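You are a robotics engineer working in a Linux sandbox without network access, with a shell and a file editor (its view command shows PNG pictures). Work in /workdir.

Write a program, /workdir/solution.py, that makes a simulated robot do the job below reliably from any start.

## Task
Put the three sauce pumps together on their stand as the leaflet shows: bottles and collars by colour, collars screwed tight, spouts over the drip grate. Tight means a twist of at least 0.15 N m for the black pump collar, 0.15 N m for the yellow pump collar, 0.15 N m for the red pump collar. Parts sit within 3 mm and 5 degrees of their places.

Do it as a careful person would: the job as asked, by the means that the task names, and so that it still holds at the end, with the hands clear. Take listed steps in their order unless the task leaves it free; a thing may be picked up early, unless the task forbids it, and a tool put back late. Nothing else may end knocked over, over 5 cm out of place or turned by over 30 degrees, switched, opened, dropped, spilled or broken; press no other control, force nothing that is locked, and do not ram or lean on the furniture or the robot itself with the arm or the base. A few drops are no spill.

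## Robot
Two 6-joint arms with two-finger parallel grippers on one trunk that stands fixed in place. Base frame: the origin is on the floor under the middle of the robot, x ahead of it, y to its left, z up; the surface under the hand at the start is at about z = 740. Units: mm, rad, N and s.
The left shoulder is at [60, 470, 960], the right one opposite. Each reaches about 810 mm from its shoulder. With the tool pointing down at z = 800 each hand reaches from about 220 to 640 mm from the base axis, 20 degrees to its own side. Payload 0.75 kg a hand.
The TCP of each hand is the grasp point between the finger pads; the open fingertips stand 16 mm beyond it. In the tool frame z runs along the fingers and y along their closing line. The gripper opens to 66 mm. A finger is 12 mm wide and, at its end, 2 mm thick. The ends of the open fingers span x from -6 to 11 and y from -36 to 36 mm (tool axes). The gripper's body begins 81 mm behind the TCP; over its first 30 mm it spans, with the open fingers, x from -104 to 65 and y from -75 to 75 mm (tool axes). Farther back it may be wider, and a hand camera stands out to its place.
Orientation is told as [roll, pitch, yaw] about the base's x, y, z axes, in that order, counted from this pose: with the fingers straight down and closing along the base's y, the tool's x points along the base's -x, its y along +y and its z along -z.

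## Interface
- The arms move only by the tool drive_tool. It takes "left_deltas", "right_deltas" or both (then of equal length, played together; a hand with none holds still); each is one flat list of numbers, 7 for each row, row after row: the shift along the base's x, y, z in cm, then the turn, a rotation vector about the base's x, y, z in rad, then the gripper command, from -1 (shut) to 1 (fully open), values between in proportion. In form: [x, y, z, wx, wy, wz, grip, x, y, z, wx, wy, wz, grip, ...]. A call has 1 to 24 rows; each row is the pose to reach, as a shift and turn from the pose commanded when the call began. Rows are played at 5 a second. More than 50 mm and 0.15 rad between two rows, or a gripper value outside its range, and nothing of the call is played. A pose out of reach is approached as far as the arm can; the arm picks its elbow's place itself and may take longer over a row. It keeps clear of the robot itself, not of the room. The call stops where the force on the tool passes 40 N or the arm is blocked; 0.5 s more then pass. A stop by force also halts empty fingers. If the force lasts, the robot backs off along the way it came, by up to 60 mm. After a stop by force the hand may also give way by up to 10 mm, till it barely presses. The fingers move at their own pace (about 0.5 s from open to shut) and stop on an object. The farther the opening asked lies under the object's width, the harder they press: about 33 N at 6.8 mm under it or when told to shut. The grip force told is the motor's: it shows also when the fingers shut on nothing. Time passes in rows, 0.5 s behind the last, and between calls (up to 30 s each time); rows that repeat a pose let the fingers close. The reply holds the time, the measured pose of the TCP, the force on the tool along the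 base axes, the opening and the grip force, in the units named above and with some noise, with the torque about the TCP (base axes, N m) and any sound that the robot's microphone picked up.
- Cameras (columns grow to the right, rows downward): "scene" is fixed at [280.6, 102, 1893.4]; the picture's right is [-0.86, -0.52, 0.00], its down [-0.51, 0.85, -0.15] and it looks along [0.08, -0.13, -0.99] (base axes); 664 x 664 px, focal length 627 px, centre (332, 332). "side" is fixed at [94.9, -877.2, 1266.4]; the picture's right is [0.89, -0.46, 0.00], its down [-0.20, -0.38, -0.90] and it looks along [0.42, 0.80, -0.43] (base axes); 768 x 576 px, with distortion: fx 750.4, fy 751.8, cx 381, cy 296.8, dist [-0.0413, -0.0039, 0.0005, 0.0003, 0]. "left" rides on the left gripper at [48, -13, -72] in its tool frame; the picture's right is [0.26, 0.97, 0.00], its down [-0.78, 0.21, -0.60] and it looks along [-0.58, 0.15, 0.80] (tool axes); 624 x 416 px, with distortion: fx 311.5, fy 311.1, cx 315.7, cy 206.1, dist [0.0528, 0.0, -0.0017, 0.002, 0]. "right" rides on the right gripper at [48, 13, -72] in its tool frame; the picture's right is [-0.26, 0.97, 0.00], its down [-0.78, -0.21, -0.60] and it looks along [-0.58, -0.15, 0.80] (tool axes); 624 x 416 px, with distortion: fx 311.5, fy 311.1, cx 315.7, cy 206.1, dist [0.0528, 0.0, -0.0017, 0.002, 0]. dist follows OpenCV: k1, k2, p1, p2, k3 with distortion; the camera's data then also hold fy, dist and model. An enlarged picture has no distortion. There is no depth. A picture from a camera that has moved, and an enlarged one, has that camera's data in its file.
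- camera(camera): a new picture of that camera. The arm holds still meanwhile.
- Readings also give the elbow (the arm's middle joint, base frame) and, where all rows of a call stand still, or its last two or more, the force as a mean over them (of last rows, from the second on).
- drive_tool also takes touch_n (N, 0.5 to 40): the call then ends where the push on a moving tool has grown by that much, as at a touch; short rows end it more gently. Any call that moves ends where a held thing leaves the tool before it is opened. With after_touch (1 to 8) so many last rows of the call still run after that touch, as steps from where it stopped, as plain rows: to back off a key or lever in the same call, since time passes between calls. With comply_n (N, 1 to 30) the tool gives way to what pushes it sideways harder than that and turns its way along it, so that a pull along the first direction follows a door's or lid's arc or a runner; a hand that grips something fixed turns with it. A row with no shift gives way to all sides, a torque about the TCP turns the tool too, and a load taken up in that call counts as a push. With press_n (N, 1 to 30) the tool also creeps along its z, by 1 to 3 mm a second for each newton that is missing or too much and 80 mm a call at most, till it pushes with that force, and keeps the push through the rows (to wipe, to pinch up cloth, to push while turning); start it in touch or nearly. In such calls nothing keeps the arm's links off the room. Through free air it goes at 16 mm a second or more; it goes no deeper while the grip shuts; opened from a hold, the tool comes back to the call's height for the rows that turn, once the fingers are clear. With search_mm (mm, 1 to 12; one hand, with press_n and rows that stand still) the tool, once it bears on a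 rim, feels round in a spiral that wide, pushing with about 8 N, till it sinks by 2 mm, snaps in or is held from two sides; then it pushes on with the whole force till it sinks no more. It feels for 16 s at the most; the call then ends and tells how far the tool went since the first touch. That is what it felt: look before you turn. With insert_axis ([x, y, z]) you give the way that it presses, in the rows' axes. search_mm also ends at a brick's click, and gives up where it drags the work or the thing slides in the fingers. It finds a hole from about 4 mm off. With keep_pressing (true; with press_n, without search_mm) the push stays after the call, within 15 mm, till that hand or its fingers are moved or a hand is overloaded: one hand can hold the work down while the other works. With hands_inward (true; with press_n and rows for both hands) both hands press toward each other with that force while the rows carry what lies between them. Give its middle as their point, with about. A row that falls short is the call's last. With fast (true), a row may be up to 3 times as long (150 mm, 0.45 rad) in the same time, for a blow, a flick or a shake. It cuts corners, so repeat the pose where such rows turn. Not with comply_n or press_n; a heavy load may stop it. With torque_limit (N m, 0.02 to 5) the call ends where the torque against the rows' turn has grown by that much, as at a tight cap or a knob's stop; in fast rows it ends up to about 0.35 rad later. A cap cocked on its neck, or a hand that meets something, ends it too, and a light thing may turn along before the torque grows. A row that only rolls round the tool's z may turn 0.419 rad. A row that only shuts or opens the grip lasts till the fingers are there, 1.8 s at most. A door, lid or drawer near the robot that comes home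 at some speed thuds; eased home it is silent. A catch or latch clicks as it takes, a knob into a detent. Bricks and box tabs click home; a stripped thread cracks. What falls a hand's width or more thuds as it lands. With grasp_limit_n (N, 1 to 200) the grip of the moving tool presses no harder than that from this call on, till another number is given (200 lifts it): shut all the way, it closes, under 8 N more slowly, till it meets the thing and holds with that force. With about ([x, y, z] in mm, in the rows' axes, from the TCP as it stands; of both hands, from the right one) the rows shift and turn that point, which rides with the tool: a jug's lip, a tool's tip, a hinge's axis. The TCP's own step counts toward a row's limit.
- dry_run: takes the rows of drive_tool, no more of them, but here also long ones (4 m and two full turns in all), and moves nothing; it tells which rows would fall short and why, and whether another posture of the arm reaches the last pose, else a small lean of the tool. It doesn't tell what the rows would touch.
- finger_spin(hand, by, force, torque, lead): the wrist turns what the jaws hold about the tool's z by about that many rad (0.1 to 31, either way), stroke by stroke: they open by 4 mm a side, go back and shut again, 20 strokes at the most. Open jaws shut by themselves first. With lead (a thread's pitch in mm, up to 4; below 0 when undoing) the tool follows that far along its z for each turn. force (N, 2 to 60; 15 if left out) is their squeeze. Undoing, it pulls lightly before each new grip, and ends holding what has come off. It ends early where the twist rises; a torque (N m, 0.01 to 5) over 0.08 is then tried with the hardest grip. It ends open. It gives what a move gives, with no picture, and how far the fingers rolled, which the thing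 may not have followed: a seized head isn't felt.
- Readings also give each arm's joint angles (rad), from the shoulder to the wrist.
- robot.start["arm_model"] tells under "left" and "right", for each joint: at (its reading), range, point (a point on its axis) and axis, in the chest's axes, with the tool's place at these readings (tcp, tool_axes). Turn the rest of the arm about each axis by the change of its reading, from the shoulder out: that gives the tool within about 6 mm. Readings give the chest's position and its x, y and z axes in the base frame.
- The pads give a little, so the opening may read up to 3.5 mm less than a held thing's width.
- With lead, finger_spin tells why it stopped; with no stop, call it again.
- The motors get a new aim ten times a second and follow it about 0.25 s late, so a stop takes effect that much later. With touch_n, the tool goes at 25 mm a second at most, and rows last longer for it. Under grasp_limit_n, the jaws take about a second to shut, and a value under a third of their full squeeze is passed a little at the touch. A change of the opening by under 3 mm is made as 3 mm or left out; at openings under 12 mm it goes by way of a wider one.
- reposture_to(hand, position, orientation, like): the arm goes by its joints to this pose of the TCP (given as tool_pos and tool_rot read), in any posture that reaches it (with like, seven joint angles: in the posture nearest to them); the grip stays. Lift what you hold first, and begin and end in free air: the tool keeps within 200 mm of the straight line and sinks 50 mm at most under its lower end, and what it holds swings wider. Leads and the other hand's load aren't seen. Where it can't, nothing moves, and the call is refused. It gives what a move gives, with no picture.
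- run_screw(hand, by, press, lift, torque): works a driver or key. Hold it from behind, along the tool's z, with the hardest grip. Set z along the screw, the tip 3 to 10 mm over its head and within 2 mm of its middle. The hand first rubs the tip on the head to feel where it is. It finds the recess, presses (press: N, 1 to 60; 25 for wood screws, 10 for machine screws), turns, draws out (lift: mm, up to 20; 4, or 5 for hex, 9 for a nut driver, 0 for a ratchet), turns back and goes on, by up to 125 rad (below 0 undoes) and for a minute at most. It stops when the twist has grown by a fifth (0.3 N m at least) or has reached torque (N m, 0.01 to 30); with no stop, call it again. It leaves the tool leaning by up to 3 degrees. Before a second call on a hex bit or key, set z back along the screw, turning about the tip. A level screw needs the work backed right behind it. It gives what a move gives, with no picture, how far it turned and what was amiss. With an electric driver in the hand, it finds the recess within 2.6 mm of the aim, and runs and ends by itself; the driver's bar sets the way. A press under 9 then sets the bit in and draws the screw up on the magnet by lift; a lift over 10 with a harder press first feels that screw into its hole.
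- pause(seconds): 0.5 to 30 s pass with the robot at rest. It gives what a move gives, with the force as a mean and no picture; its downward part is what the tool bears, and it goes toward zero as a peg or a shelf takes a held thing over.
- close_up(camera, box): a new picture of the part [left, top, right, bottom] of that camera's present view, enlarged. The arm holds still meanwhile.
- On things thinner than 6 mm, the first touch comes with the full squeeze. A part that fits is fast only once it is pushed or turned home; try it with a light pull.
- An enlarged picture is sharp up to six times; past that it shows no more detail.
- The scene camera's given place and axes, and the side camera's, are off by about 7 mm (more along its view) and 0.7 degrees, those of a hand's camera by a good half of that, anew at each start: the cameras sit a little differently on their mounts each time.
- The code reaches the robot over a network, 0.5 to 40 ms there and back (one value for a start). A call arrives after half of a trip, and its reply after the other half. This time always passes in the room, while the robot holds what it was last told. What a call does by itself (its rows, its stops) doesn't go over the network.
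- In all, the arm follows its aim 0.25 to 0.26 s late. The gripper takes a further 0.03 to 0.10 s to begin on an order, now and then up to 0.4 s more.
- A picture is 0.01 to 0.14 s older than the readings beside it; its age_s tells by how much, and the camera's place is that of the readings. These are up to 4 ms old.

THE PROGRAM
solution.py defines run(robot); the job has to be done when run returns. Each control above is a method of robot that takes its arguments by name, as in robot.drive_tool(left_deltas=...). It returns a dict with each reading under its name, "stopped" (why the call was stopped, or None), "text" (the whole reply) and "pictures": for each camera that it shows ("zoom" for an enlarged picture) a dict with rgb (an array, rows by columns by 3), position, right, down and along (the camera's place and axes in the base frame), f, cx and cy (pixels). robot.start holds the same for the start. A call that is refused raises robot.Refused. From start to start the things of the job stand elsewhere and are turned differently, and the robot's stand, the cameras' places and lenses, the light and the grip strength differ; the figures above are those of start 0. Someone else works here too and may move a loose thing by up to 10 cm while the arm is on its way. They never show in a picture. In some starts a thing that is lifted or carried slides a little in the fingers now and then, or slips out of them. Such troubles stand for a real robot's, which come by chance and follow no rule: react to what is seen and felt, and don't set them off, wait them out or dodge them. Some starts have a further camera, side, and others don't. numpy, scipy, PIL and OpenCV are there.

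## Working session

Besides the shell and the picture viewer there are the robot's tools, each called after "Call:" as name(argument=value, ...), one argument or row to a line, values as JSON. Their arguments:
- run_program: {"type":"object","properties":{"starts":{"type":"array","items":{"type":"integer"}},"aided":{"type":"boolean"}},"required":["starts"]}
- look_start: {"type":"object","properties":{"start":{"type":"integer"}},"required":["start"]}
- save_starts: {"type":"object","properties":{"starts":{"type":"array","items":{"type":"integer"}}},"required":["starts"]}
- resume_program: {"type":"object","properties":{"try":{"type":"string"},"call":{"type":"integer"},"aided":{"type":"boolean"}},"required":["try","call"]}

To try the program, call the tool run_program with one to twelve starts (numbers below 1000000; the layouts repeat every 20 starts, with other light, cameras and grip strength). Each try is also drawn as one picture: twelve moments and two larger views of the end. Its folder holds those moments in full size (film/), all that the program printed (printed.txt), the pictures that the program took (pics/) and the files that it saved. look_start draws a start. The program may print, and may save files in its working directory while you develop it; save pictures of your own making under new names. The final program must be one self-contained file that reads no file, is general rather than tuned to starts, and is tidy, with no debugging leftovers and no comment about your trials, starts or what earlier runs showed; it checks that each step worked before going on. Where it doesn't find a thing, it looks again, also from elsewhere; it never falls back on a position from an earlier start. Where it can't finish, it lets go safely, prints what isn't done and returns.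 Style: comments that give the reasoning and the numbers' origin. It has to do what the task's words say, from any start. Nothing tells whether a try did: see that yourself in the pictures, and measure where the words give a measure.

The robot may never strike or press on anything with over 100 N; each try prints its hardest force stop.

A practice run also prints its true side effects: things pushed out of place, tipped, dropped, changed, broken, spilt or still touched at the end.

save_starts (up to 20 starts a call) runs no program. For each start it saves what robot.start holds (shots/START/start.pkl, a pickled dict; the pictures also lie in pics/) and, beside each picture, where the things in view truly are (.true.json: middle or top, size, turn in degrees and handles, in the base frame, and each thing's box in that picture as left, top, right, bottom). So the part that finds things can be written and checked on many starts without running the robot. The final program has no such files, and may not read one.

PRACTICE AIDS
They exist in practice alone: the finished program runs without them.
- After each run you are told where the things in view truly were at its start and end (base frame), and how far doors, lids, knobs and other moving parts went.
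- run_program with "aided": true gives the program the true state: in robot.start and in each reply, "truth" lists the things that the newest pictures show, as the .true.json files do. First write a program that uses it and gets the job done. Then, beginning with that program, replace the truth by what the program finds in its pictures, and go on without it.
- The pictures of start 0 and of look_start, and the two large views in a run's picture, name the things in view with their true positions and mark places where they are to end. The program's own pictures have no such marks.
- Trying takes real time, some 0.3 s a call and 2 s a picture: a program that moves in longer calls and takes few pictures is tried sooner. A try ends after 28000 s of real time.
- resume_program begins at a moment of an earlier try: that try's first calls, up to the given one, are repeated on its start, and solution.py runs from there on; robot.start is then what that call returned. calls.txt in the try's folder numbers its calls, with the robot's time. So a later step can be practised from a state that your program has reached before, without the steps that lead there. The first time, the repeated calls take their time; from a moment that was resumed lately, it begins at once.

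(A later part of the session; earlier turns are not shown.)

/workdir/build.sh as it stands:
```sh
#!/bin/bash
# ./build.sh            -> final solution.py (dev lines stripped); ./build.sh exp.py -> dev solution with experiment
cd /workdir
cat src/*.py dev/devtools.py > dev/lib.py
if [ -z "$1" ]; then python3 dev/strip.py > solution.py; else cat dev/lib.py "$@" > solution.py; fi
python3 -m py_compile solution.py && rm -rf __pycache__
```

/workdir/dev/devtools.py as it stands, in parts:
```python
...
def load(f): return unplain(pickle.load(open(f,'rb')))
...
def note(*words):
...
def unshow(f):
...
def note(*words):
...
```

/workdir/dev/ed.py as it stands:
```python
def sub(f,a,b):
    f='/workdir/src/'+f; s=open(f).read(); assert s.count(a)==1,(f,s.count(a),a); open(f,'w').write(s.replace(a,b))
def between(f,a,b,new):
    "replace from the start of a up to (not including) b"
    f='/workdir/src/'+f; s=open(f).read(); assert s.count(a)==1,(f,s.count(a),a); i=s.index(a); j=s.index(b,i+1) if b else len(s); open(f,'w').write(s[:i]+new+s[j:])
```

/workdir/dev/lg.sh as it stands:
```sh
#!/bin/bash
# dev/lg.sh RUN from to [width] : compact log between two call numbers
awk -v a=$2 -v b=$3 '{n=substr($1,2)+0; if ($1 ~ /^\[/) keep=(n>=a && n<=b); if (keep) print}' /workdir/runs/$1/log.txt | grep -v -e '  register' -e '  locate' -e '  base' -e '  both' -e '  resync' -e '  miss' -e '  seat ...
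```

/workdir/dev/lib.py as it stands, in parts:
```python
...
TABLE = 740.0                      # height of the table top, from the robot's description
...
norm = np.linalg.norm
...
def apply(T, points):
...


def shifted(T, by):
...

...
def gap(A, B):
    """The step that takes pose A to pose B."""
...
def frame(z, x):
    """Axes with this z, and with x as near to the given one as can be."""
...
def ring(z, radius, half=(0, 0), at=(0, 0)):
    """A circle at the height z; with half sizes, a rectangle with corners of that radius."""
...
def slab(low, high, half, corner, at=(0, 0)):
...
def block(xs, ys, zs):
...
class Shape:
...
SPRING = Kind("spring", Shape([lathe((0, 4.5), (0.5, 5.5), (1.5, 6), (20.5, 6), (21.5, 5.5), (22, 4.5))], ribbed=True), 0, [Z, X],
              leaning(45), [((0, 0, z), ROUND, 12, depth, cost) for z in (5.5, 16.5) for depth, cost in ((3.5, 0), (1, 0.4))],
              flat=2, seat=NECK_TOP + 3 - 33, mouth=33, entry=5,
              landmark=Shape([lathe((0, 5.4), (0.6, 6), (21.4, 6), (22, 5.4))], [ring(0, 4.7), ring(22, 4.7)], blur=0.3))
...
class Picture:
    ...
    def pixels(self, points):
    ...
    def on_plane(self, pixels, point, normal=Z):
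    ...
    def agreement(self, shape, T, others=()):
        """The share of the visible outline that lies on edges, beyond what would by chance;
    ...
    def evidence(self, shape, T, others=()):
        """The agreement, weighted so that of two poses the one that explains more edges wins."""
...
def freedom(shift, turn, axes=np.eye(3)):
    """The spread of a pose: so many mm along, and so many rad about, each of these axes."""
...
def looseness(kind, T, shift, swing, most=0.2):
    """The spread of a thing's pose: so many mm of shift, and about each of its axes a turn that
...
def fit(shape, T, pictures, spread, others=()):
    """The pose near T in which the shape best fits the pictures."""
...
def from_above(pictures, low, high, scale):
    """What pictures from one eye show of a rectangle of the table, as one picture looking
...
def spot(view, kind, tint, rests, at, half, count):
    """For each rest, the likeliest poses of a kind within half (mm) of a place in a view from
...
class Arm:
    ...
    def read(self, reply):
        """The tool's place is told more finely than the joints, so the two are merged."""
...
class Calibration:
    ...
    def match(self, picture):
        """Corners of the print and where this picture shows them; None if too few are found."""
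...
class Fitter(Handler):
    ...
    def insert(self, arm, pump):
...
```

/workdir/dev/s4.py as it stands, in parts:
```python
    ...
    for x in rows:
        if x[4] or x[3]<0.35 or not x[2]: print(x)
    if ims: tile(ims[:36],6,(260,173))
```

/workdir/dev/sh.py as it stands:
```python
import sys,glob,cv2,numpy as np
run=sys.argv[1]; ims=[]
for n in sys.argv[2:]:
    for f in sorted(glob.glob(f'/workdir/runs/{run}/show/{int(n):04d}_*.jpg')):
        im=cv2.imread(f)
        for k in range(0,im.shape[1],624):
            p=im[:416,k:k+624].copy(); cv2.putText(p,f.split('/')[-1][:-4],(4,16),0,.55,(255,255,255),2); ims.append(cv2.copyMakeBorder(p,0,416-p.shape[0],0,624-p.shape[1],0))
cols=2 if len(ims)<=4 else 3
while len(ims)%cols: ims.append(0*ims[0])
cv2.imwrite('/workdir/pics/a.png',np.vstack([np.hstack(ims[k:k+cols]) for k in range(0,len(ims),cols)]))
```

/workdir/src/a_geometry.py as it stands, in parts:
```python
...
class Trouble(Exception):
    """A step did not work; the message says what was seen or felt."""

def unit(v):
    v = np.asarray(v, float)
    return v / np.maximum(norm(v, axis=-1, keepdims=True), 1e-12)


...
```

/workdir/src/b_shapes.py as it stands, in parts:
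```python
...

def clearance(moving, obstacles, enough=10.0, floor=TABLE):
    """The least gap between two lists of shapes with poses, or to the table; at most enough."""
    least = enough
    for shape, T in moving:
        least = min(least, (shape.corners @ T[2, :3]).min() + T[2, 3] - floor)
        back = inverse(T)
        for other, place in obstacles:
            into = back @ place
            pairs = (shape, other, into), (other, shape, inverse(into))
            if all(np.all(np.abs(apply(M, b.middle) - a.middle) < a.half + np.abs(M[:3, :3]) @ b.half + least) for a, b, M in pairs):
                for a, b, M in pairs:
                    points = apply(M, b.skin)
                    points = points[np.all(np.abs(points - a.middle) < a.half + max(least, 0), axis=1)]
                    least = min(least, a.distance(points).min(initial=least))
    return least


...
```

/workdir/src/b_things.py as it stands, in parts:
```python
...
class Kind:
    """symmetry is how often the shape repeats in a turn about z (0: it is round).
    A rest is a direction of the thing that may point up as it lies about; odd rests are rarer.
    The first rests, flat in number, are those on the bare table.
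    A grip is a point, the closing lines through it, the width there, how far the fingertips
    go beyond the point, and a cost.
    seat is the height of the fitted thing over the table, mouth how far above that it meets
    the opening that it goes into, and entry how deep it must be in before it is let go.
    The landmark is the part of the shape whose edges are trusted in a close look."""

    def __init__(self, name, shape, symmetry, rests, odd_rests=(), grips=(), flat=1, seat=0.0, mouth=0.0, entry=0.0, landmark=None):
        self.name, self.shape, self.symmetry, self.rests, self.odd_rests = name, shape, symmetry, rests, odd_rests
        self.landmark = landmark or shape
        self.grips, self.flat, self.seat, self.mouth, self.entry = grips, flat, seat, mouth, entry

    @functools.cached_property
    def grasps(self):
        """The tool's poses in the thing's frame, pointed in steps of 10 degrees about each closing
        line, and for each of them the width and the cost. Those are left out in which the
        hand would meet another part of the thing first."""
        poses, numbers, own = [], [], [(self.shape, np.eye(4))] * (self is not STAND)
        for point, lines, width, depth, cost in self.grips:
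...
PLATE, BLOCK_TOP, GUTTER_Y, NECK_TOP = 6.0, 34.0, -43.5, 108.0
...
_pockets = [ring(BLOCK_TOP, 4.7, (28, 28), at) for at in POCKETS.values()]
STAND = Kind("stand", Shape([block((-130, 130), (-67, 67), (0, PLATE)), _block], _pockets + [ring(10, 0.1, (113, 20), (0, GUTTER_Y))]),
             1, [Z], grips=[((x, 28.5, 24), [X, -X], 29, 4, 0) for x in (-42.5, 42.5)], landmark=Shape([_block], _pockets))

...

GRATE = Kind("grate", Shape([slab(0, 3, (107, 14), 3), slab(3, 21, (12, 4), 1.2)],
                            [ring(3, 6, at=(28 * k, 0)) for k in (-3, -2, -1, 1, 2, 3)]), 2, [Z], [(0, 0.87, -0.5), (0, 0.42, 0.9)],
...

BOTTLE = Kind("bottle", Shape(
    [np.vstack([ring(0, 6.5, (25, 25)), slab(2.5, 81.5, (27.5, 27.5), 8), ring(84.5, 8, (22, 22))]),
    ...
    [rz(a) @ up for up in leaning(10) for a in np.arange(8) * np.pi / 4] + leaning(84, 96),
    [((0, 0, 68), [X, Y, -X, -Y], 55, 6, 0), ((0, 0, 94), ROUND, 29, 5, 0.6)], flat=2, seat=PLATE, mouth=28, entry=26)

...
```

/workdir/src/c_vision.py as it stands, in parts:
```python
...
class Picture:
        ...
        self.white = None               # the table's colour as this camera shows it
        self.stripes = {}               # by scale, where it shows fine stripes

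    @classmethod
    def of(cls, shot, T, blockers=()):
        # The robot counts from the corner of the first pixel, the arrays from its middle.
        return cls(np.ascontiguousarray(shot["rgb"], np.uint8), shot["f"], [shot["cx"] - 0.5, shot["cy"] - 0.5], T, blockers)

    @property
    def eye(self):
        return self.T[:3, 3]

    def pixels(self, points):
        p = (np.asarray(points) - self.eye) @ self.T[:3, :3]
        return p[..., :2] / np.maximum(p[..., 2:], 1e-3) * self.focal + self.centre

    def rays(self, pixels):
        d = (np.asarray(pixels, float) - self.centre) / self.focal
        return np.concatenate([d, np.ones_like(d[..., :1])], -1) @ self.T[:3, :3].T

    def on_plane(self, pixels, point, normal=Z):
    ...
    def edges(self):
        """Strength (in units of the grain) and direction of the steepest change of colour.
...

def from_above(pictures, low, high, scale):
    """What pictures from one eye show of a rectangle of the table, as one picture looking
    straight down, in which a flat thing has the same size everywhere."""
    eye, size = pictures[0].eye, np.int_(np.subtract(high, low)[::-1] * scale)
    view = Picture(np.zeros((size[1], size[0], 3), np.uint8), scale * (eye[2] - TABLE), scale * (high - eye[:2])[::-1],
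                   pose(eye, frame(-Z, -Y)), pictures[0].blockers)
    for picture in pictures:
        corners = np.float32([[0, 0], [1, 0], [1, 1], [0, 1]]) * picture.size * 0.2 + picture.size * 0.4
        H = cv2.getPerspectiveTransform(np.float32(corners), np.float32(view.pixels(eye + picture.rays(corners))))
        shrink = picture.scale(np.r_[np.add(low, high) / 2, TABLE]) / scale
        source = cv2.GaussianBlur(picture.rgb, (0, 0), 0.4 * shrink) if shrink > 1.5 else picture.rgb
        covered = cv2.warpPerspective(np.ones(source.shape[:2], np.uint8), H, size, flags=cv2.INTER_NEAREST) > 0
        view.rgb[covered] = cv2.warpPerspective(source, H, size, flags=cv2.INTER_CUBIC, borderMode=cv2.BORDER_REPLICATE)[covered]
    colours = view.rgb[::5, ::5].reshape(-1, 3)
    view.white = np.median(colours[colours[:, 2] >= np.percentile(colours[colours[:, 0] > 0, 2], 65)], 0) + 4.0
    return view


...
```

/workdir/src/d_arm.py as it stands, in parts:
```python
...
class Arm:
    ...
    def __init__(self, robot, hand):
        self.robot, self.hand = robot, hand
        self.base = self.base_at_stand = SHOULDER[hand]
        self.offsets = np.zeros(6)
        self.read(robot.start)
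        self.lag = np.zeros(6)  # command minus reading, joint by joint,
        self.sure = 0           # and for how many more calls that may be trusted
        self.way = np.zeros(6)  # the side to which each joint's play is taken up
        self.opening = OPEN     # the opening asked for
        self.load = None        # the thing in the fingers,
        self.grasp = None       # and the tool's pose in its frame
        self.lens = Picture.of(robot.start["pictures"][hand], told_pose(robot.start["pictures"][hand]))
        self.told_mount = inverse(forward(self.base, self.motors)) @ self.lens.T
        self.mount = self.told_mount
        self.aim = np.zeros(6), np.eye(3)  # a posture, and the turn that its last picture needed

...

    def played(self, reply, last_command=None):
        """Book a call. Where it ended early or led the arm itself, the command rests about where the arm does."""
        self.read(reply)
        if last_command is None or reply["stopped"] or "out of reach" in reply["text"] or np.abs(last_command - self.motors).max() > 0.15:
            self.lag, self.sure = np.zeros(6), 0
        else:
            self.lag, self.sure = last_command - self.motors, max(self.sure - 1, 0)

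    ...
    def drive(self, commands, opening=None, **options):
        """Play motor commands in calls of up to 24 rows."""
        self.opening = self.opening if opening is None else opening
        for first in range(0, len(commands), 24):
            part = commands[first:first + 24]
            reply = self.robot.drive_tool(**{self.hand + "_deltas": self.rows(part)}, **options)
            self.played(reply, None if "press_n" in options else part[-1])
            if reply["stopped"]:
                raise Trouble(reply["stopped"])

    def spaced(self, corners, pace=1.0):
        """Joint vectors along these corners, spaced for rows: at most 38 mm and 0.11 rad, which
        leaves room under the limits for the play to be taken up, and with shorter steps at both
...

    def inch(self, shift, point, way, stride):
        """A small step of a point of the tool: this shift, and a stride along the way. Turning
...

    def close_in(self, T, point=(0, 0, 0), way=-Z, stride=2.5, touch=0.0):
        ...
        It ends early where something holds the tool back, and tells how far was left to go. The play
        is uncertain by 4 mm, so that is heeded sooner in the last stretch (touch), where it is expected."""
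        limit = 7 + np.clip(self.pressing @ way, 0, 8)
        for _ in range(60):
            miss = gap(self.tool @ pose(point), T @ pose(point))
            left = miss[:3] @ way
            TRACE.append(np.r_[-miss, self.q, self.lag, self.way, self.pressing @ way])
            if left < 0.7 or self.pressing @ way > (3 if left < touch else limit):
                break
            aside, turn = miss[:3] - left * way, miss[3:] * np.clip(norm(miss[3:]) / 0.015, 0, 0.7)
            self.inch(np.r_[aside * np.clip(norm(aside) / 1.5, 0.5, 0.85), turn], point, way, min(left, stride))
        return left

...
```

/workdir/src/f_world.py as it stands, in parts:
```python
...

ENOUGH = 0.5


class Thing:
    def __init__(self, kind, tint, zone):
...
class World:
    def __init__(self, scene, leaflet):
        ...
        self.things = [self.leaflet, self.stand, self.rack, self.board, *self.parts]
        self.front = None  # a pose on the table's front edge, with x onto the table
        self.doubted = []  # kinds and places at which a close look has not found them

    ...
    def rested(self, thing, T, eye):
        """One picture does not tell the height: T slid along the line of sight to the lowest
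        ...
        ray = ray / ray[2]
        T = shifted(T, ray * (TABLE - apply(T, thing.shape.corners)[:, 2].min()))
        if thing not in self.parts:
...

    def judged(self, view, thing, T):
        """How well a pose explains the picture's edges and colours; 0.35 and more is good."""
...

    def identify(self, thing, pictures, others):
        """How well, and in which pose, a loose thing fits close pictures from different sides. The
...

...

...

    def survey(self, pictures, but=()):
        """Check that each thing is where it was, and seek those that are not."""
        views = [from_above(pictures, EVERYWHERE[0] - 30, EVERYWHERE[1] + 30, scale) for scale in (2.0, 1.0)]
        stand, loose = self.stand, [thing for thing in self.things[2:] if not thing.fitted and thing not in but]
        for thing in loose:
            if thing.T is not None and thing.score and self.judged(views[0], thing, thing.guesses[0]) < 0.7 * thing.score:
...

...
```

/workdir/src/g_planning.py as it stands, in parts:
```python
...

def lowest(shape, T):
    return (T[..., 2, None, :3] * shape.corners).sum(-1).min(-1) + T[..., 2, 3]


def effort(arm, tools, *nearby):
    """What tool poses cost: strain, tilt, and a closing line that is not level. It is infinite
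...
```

View /workdir/pics/a.png

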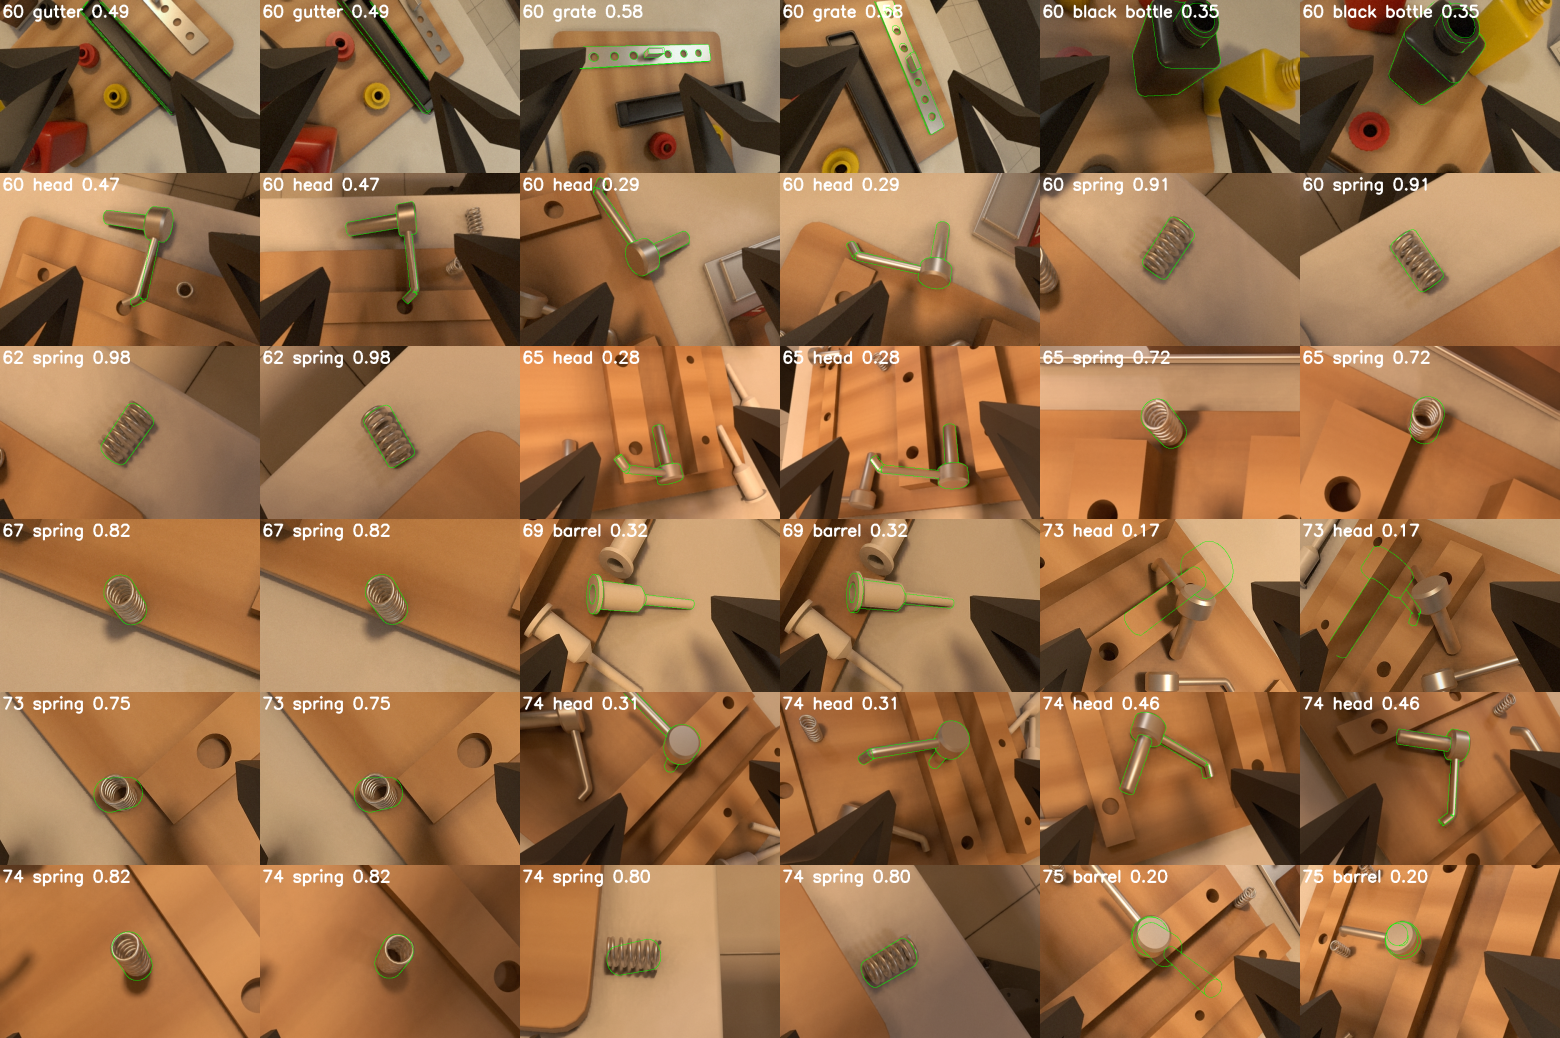

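```bash
cd /workdir && python3 - <<'E'
import sys; sys.path.insert(0,'dev')
from ed import *
sub('f_world.py','ENOUGH = 0.5\n\n\n','')
between('f_world.py','    def identify(','    def survey(','''    def low_middle(self, thing):
        """A wrong way of lying makes the scene camera put a thing too high; this is halfway down from there."""
        eye = self.scene.whole.eye
        return thing.middle - (eye - thing.middle) / (eye - thing.middle)[2] * (lowest(thing.shape, thing.T) - TABLE) / 2

    def identify(self, thing, pictures, others):
        """How well, and in which pose, a loose thing fits close pictures from different sides. Besides
        the scene camera's guesses, all its ways of lying are tried in each picture. Lying flat on
        its support is the favoured explanation; any other must explain a seventh more."""
        kind, shape, fits = thing.kind, thing.shape, []
        starts = [(T, self.scene.whole.eye) for T in thing.guesses]
        for picture in pictures:
            place = picture.on_plane(picture.pixels(self.low_middle(thing)), Z * (TABLE + shape.half.min() + 5))[:2]
            view = from_above([picture], place - shape.radius - 80, place + shape.radius + 80, 2.0 if shape.radius < 60 else 1.0)
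            ways = sorted(spot(view, kind, "any", [*kind.rests, *kind.odd_rests], place, 20 + min(shape.radius / 2, 20), 1), key=lambda way: -way[0])
            starts += [(self.rested(thing, T, picture.eye), picture.eye) for _, T in ways[:5]]
        for guess, eye in starts:
            # A guess is least sure along the line of sight that it comes from.
            loose = looseness(kind, guess, 0, 4 if shape.radius > 100 else 6, 0.3)
            loose[:3, :3] = frame(apply(guess, shape.middle) - eye, X) * [3.5, 3.5, 6]
            flat = freedom([3.5, 3.5, 1.5], [0.003, 0.003, min(5 / shape.radius, 0.3)])
            for spread, favour in [(loose, 0.87), (flat, 1.0)][:1 + (np.abs(guess[2, :3]).max() > 0.999)]:
                T = fit(shape, guess, pictures, spread, others)
                if norm(gap(guess, T) * [1, 1, 1, 30, 30, 30]) > 8:  # the edges that show have changed
                    T = fit(shape, T, pictures, spread * 0.4, others)
                scores = [picture.evidence(shape, T, others) for picture in pictures]
                fits.append((favour * (np.mean(scores) + min(scores)) / 2, T, spread))
        note("  identify", np.array([f[0] for f in fits]))
        score, T, spread = max(fits, key=lambda f: f[0])
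        return score, fit(kind.landmark, T, pictures, spread * 0.25, others) if shape.ribbed else T

''')
s=open('src/g_planning.py').read(); a='''def lowest(shape, T):
    return (T[..., 2, None, :3] * shape.corners).sum(-1).min(-1) + T[..., 2, 3]


'''
sub('g_planning.py',a,''); sub('b_shapes.py','def clearance(',a+'def clearance(')
sub('f_world.py','T = shifted(T, ray * (TABLE - apply(T, thing.shape.corners)[:, 2].min()))','T = shifted(T, ray * (TABLE - lowest(thing.shape, T)))')
E
sed -i 's/s<0.35/s<0.28/; s/x\[3\]<0.35/x[3]<0.28/' dev/s4.py; ./build.sh dev/j1.py && time python3 dev/s4.py | sed 's/np\.//g'
```

```text
gutter 10 scores [0.43 0.49 0.56 0.58] trials 13.8 s 1.8 dz [-2.2  0.   1.1]
grate 10 scores [0.49 0.52 0.64 0.7 ] trials 12.0 s 1.6 dz [-2.3  0.   1. ]
bottle 30 scores [0.34 0.38 0.49 0.56] trials 18.8 s 2.7 dz [0.  1.  2.1]
barrel 30 scores [0.28 0.42 0.51 0.56] trials 14.6 s 2.5 dz [-4. -1.  2.]
spring 30 scores [0.64 0.71 0.82 0.88] trials 12.7 s 2.2 dz [-2.   0.   2.3]
collar 10 scores [0.4  0.49 0.62 0.81] trials 17.8 s 2.1 dz [-1.   0.5  2.1]
head 29 scores [0.16 0.25 0.38 0.44] trials 18.0 s 4.0 dz [-2.2  0.   3.2]
('60', 'gutter', True, 0.43, True_, [5, 3, 0], 7, 0, 14, 1.7)
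('60', 'grate', True, 0.52, True_, [2, 1, -5], 1, 0, 12, 1.7)
('60', 'head', True, 0.41, True_, [-2, 3, 7], 80, 81, 17, 4.1)
('60', 'head', True, 0.25, False_, [-1, 1, 0], 70, 71, 16, 3.9)
('65', 'head', True, 0.21, True_, [8, 2, -14], 86, 81, 19, 4.5)
('67', 'spring', True, 0.82, True_, [-7, 7, 7], 90, 0, 12, 2.1)
('73', 'head', False, 0.43, False_, [-1, -2, 4], 35, 34, 21, 4.5)
('73', 'head', True, 0.16, True_, [9, -4, 3], 57, 34, 15, 3.8)
('73', 'spring', True, 0.71, True_, [2, -3, 5], 90, 0, 12, 2.5)
('74', 'head', True, 0.24, False_, [5, -3, 1], 6, 2, 18, 4.1)
('74', 'head', True, 0.4, True_, [5, -2, 5], 85, 86, 20, 4.4)
('74', 'spring', True, 0.78, True_, [-2, 0, 5], 90, 0, 12, 2.3)
('75', 'barrel', False, 0.15, True_, [132, -103, -18], 37, 90, 14, 2.5)
('77', 'black bottle', True, 0.47, True_, [-2, -2, 5], 12, 10, 16, 1.9)
('77', 'black collar', True, 0.4, True_, [0, 0, 1], 6, 0, 18, 2.0)
('77', 'barrel', True, 0.46, True_, [-2, 3, -5], 84, 84, 14, 2.2)
('77', 'spring', True, 0.8, True_, [3, -2, -13], 0, 0, 12, 1.9)
real	3m24.556s
user	6m42.112s
sys	0m1.507s
```

```bash
cd /workdir && cat > dev/s5.py <<'E'
from off import *
import re
ims=[]
for run in sorted(glob.glob('runs/048_start2*'))+['runs/034_start5']:
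    log=open(run+'/log.txt').read()
    calls=sorted({int(m) for m in re.findall(r'\[(\d+) [^\]]*\]   locate spring',log)})
    for n in calls:
        f=f'{run}/show/{n:04d}_locate.pkl'
        if not os.path.exists(f): continue
        pics,shapes,_=unshow(f); T=shapes[0][1]
        e=[P.agreement(SPRING.landmark,T) for P in pics]; s=[P.agreement(SPRING.shape,T) for P in pics]
        what=re.findall(r'\[%d [^\]]*\] (sight|check|TROUBLE)'%n,log)
        print(run[-2:],n,what[:1],np.array(e),np.array(s),round(T[2,3]-TABLE-111))
E
python3 dev/s5.py 2>&1 | head -70
```

```text
20 1160 ['sight'] [0.59 0.36] [0.47 0.56] 20
20 1166 ['sight'] [0.57 0.42] [0.65 0.55] 11
20 1181 ['sight'] [0.51 0.4 ] [0.58 0.79] -10
20 1185 ['check'] [0.57 0.23] [ 0.73 -0.07] -13
22 523 ['sight'] [0.49 0.49] [0.84 0.75] 23
22 527 ['sight'] [0.5 0.5] [0.82 0.63] 14
22 540 ['sight'] [0.48 0.  ] [0.69 0.22] -5
22 544 ['check'] [0.37 0.4 ] [0.5  0.02] -19
22 567 ['sight'] [0.51 0.55] [0.8  0.23] 20
22 570 ['sight'] [0.55 0.6 ] [0.85 0.19] 12
22 582 ['sight'] [0.49 0.  ] [0.7 0. ] -5
22 586 ['check'] [0.28 0.23] [ 0.58 -0.01] -13
t5 542 ['sight'] [0.59 0.51] [0.92 0.66] 20
t5 546 ['sight'] [0.57 0.54] [0.79 0.47] 12
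t5 559 ['sight'] [0.5  0.54] [0.62 0.9 ] -9
t5 563 ['check'] [0. 0.] [0. 0.] -33
```

```bash
cd /workdir && python3 dev/sh.py 048_start20 1181 1185 && cp pics/a.png pics/b.png && python3 dev/sh.py 048_start22 544 586 && python3 - <<'E'
import cv2,numpy as np
a,b=cv2.imread('/workdir/pics/a.png'),cv2.imread('/workdir/pics/b.png')
cv2.imwrite('/workdir/pics/a.png',cv2.resize(np.hstack([b,a]),None,fx=.62,fy=.62,interpolation=cv2.INTER_AREA))
E
dev/lg.sh 048_start22 520 640 170 | head -40
```

```text
[520] observer 3.2840104413281512
[520] CHECKPOINT above 520
[523] sight spring to seat [ 1.48 -4.25 -55.73 -3.86 5.31 0.23] TRUE [([-89.0, 26.3, 142.0], -65.0, 1)]
[527] sight spring to seat [ 0.31 -0.27 -46.54 -1.84 1.22 -0.12] TRUE [([-84.9, 30.4, 132.0], -65.0, 7)]
[538] down 2.5 [(-0.3, 0.3, 13.5, 0), (-0.4, -0.2, 10.0, 0), (-0.2, -0.3, 7.7, 0), (0.6, 0.1, 6.4, 4), (0.8, 0.7, 4.8, 1), (0.6, 0.3, 2.8, 4), (0.2, -0.2, -3.2, 0), (-0.1
[540] sight spring to seat [ 0.86 0.92 -28.38 0.42 -2.42 -0.18] TRUE [([-86.1, 31.1, 114.0], -65.0, 9)]
[540] depth 4.6 wanted 7.0
[540] CHECKPOINT in 540
[544] check spring 0.4 [-1. -0.41 14.43 -2.88 3.77 0.2 ] TRUE [([-85.6, 29.2, 89.0], -65.0, 0)]
[547] coils black [0.04 0.17 0.32] 0.48737373737373735
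[547] CHECKPOINT spring-black 547
[547] plans [('right', 0.11), ('right', 0.7)]
[550] examine spring 0 [0.58 0.57 0.56] [-1.34 6.98 -0.32 17.7 4.17 0.35]
[550] take spring right cost 0.12 tool [ 317.47 -282.06 777.49] [-0.05 -0.13 -0.99] grasp [-3.89 1.42 28.46] 32.0
[553] examine spring 1 [0.58 0.46] [-0.3 -1.81 -1.14 -1.8 0.28 -0.27]
[560] width 10.6 of 12.0
[563] observer 3.207569391936717
[563] CHECKPOINT above 563
[567] sight spring to seat [ 0.66 -4.6 -53.39 -2.47 -1.35 -0.26] TRUE [([-3.9, 27.9, 141.0], 245.0, 0), ([-85.6, 29.2, 89.0], -65.0, 0)]
[570] sight spring to seat [ 0.87 1.06 -45.43 1.03 0.02 -0.1 ] TRUE [([1.2, 28.1, 133.0], 245.0, 2), ([-85.6, 29.2, 89.0], -65.0, 0)]
[580] down 1.9 [(-0.9, -1.1, 12.4, 0), (1.4, 0.1, 9.4, 0), (1.4, 0.0, 8.5, 0), (-0.6, -0.2, 6.3, 0), (-0.9, 0.2, 2.3, 0), (-0.2, -0.3, 2.1, 0), (1.3, -0.0, 2.2, 0), (-1.0
[582] sight spring to seat [ 2.5 -2.32 -27.74 -3.78 -4.46 -0.17] TRUE [([0.0, 28.9, 116.0], 245.0, 1), ([-85.6, 29.2, 89.0], -65.0, 0)]
[582] depth 5.2 wanted 7.0
[582] CHECKPOINT in 582
[586] check spring 0.28 [-1.11 2.87 20.29 8.07 2.66 -0.11] TRUE [([0.0, 28.9, 89.0], 245.0, 0), ([-85.6, 29.2, 89.0], -65.0, 0)]
[589] coils yellow [0.05 0.16 0.3 ] 0.5176767676767676
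[589] CHECKPOINT spring-yellow 589
[589] plans [('right', 0.69)]
[591] examine spring 0 [0.37 0.31 0.38 0.22] [ -1.02 -0.7 -3.83 -88.19 22.76 -10.82]
[591] take spring right cost 1.23 tool [ 287.74 -241.33 758.28] [-0.22 0.04 -0.98] grasp [ 0. 11.96 1.36] 32.0
[593] examine spring 0 [0.26] [ 0.37 -0.28 -0.16 -0.02 -1.73 3.8 ]
[603] TROUBLE fit_part stopped in row 1 (right hand): the force on the tool passed its limit at 54 N (the readings are from after the stop); the commanded pose is now the
[620] survey stand:0.76 rack:0.72 board:0.48 black collar:0.81 yellow collar:0.79 red collar:0.83 head:0.47 head:0.43 head:0.4 spring:0.34
[620] plans [('right', 1.24)]
[623] examine spring 0 [0.4 0.4 0.25 0.21] [ 0.88 -0.56 0.93 -88.88 4.22 4.68]
[623] take spring right cost 1.21 tool [ 285.77 -242.72 758.5 ] [-0.17 0.02 -0.98] grasp [ 0. 11.96 1.36] 32.0
[625] examine spring 0 [0.22] [-0.41 -1.05 0.49 -0.29 -4.58 1.29]
[625] TROUBLE fit_part the spring is not where it was seen ['fit_part', 'advance', 'fetch', 'take', 'examine']
[640] survey stand:0.76 rack:0.72 board:0.48 black collar:0.81 yellow collar:0.79 red collar:0.83 head:0.47 head:0.43 head:0.4 spring:0.37
[640] plans [('right', 1.0)]
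```

View /workdir/pics/a.png

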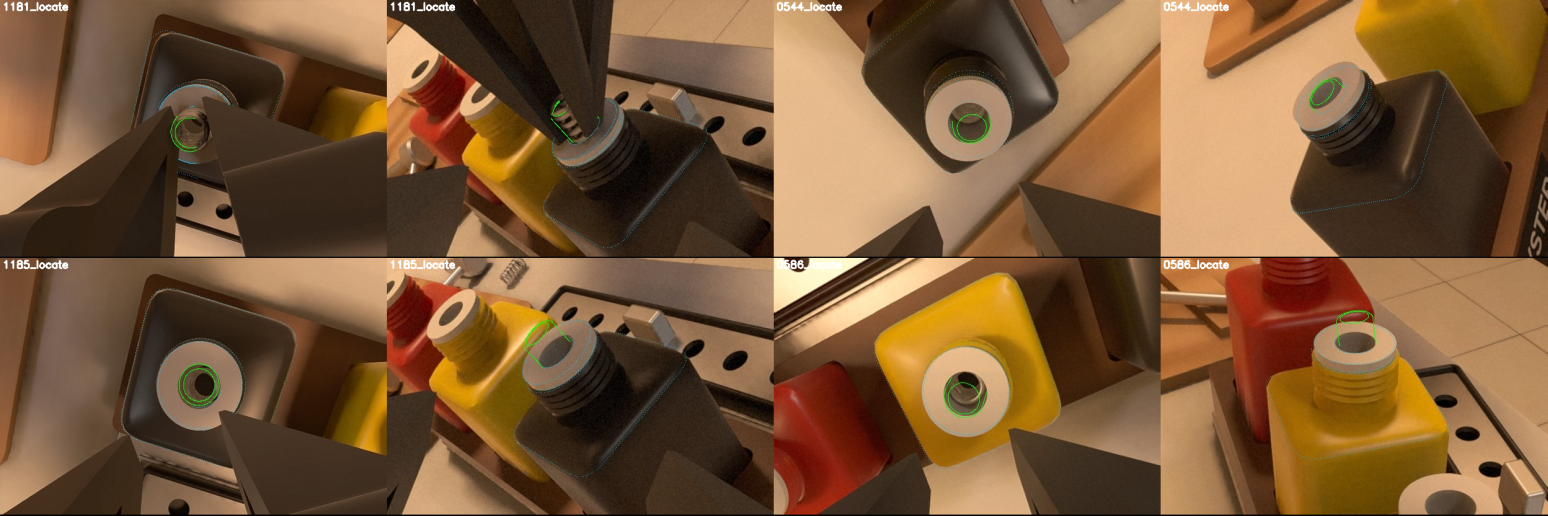

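```bash
cd /workdir && python3 - <<'E'
import sys; sys.path.insert(0,'dev')
from ed import *
# ---- things
sub('b_things.py','''    The landmark is the part of the shape whose edges are trusted in a close look."""

    def __init__(self, name, shape, symmetry, rests, odd_rests=(), grips=(), flat=1, seat=0.0, mouth=0.0, entry=0.0, landmark=None):
        self.name, self.shape, self.symmetry, self.rests, self.odd_rests = name, shape, symmetry, rests, odd_rests
        self.landmark = landmark or shape
''','''    The landmark is the part of the shape whose edges are trusted in a close look, and the
    token a part that the thing it goes into cannot be mistaken for."""

    def __init__(self, name, shape, symmetry, rests, odd_rests=(), grips=(), flat=1, seat=0.0, mouth=0.0, entry=0.0,
                 landmark=None, token=None):
        self.name, self.shape, self.symmetry, self.rests, self.odd_rests = name, shape, symmetry, rests, odd_rests
        self.landmark, self.token = landmark or shape, token or shape
''')
between('b_things.py','STAND = Kind(','             1, [Z], grips','''_frame = [block((-114.5, 114.5), (GUTTER_Y + 19 * s, GUTTER_Y + 21.5 * s), (PLATE, 10)) for s in (1, -1)]
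_frame += [block((112 * s, 114.5 * s), (GUTTER_Y - 19, GUTTER_Y + 19), (PLATE, 10)) for s in (1, -1)]
STAND = Kind("stand", Shape([block((-130, 130), (-67, 67), (0, PLATE)), _block, *_frame], _pockets),
''')
between('b_things.py','GRATE = Kind(','BOTTLE = Kind','''_knob, _holes = slab(3, 21, (12, 4), 1.2), [ring(3, 6, at=(28 * k, 0)) for k in (-3, -2, -1, 1, 2, 3)]
GRATE = Kind("grate", Shape([slab(0, 3, (107, 14), 3), _knob], _holes), 2, [Z], [(0, 0.87, -0.5), (0, 0.42, 0.9)],
             [((0, 0, 13), [Y, -Y], 10, 5, 0)], seat=PLATE + 12, mouth=5, entry=3, token=Shape([_knob], _holes))

''')
sub('b_things.py','flat=2, seat=PLATE, mouth=28, entry=26)','flat=2, seat=PLATE, mouth=28, entry=12)')
# ---- vision
sub('c_vision.py','''def from_above(''','''def matched(kind, guess, pictures, spread, others):
    """The pose of a loose thing near a guess, and how well it fits close pictures; the worst of
    them counts most. A coil is found by its stripes, and then exactly by its edges."""
    shapes, T = [kind.shape] * kind.shape.ribbed + [kind.landmark], guess
    for k, shape in enumerate(shapes):
        T = fit(shape, T, pictures, spread * 0.4**k, others)
    scores = [np.mean([picture.evidence(shape, T, others) for shape in shapes]) for picture in pictures]
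    return (np.mean(scores) + min(scores)) / 2, T


def from_above(''')
between('f_world.py','''        for guess, eye in starts:
            # A guess''','    def survey(','''        for guess, eye in starts:
            # A guess is least sure along the line of sight that it comes from.
            loose = looseness(kind, guess, 0, 4 if shape.radius > 100 else 6, 0.3)
            loose[:3, :3] = frame(apply(guess, shape.middle) - eye, X) * [3.5, 3.5, 6]
            flat = freedom([3.5, 3.5, 1.5], [0.003, 0.003, min(5 / shape.radius, 0.3)])
            for spread, favour in [(loose, 0.87), (flat, 1.0)][:1 + (np.abs(guess[2, :3]).max() > 0.999)]:
                score, T = matched(kind, guess, pictures, spread, others)
                fits.append((favour * score, T, spread, favour))
        # The best few are fitted once more, with the edges that show in their new poses.
        for _, guess, spread, favour in sorted(fits, key=lambda f: -f[0])[:4]:
            score, T = matched(kind, guess, pictures, spread * 0.6, others)
            fits.append((favour * score, T, spread, favour))
        note("  identify", np.sort([f[0] for f in fits])[::-1][:8])
        return max(fits, key=lambda f: f[0])[:2]

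    def tie(self, thing, T):
        """The shift that puts a pose, as a hand's camera found it, where the scene camera last showed
        the thing, and at rest; and how well it fits there."""
        spread = freedom([3, 3, 0.01], 0.001)
        there = self.rested(thing, fit(thing.shape, T, [self.view], spread, self.shapes(thing)), self.view.eye)
        return apply(there, thing.shape.middle) - apply(T, thing.shape.middle), self.judged(self.view, thing, there)

''')
sub('f_world.py','''        stand, loose = self.stand, [thing for thing in self.things[2:] if not thing.fitted and thing not in but]
''','''        self.view, stand = views[0], self.stand
        loose = [thing for thing in (self.rack, self.board, *self.parts) if not thing.fitted and thing not in but]
''')
sub('f_world.py','''        self.front = None  # a pose''','''        self.view = None   # the table as the last survey showed it
        self.front = None  # a pose''')
# ---- arm
sub('a_geometry.py','''def unit(v):''','''class NoWay(Trouble):
    """An arm has not been moved, because no way was clear."""


def unit(v):''')
sub('d_arm.py','''        self.grasp = None       # and the tool's pose in its frame
''','''        self.grasp = None       # the tool's pose in its frame,
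        self.held = 0.0         # and the opening read on it
''')
sub('d_arm.py','''        self.load = None        # the thing in the fingers,''','''        self.load = None        # the thing in the fingers,''')
sub('d_arm.py','''            self.played(reply, None if "press_n" in options else part[-1])
            if reply["stopped"]:
                raise Trouble(reply["stopped"])
''','''            self.played(reply, part[-1])
            self.heed(reply)

    def heed(self, reply):
        if self.load and self.width < self.held - 2.5:
            self.held = self.width
            raise Trouble(f"the {self.load.name} has slipped: the fingers are at {self.width} mm")
        if reply["stopped"] or "out of reach" in reply["text"]:
            raise Trouble(reply["stopped"] or f"the {self.hand} arm fell short")
''')
sub('d_arm.py','''        if reply["stopped"]:
            raise Trouble(reply["stopped"])


def parked''','''        for arm in parts:
            arm.heed(reply)


def parked''')
sub('d_arm.py','def played(self, reply, last_command=None):','def played(self, reply, last_command):')
sub('d_arm.py','''Where it ended early or led the arm itself, the command''','''Where it ended early, the command''')
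sub('d_arm.py','if last_command is None or reply["stopped"]','if reply["stopped"]')
sub('d_arm.py','''        is uncertain by 4 mm, so that is heeded sooner in the last stretch (touch), where it is expected."""''','''        is uncertain by 4 mm, so that is heeded sooner in the last stretch (touch), where it is expected.
        Near its base the arm is stiff, and the force tells sooner; friction reads as up to 7 N of it."""''')
sub('d_arm.py','''            if left < 0.7 or self.pressing @ way > (3 if left < touch else limit):
                break
''','''            if left < 0.7 or self.pressing @ way > (3 if left < touch else limit) or (step and self.borne > 14):
                break
''')
sub('d_arm.py','''        for _ in range(60):
            miss = gap(''','''        for step in range(60):
            miss = gap(''')
sub('d_arm.py','''    def inch(self''','''    @property
    def borne(self):
        return self.reply[self.hand + "_wrist_force"][2]

    def inch(self''')
sub('d_arm.py','TRACE.append(np.r_[-miss, self.q, self.lag, self.way, self.pressing @ way])','TRACE.append(np.r_[-miss, self.q, self.lag, self.way, self.borne, self.pressing @ way])')
E
./build.sh dev/j1.py; python3 - <<'E'
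import re,glob,numpy as np
# F_z after short calls in all runs
v=[]
for f in glob.glob('/workdir/runs/048_start2*/trace.txt'):
    for l in open(f):
        m=re.match(r"#(\d+) \S+ drive_tool \{'\w+_deltas': 1\} [lr]:\[(.*?)\] F\[(.*?)\]",l)
        if m: v.append([*map(float,m[2].split(',')),*map(float,m[3].split(','))])
v=np.array(v); r=np.minimum(np.hypot(v[:,0]-60,v[:,1]-470),np.hypot(v[:,0]-60,v[:,1]+470))
for a,b in ((0,330),(330,400),(400,480),(480,560),(560,800)):
    k=(r>=a)&(r<b); print(a,b,k.sum(),np.percentile(v[k,5],[5,50,80,90,95,99]).round(1))
E
```

```text
0 330 39 [ 3.1  5.1 15.7 22.5 28.6 35.6]
330 400 86 [ 3.7  5.3  5.8  6.2  7.1 10.6]
400 480 438 [1.8 4.6 5.6 6.1 6.7 9.9]
480 560 598 [-0.3  3.6  4.6  5.5  7.1 10.8]
560 800 207 [0.8 3.7 4.9 5.9 6.5 7.7]
```

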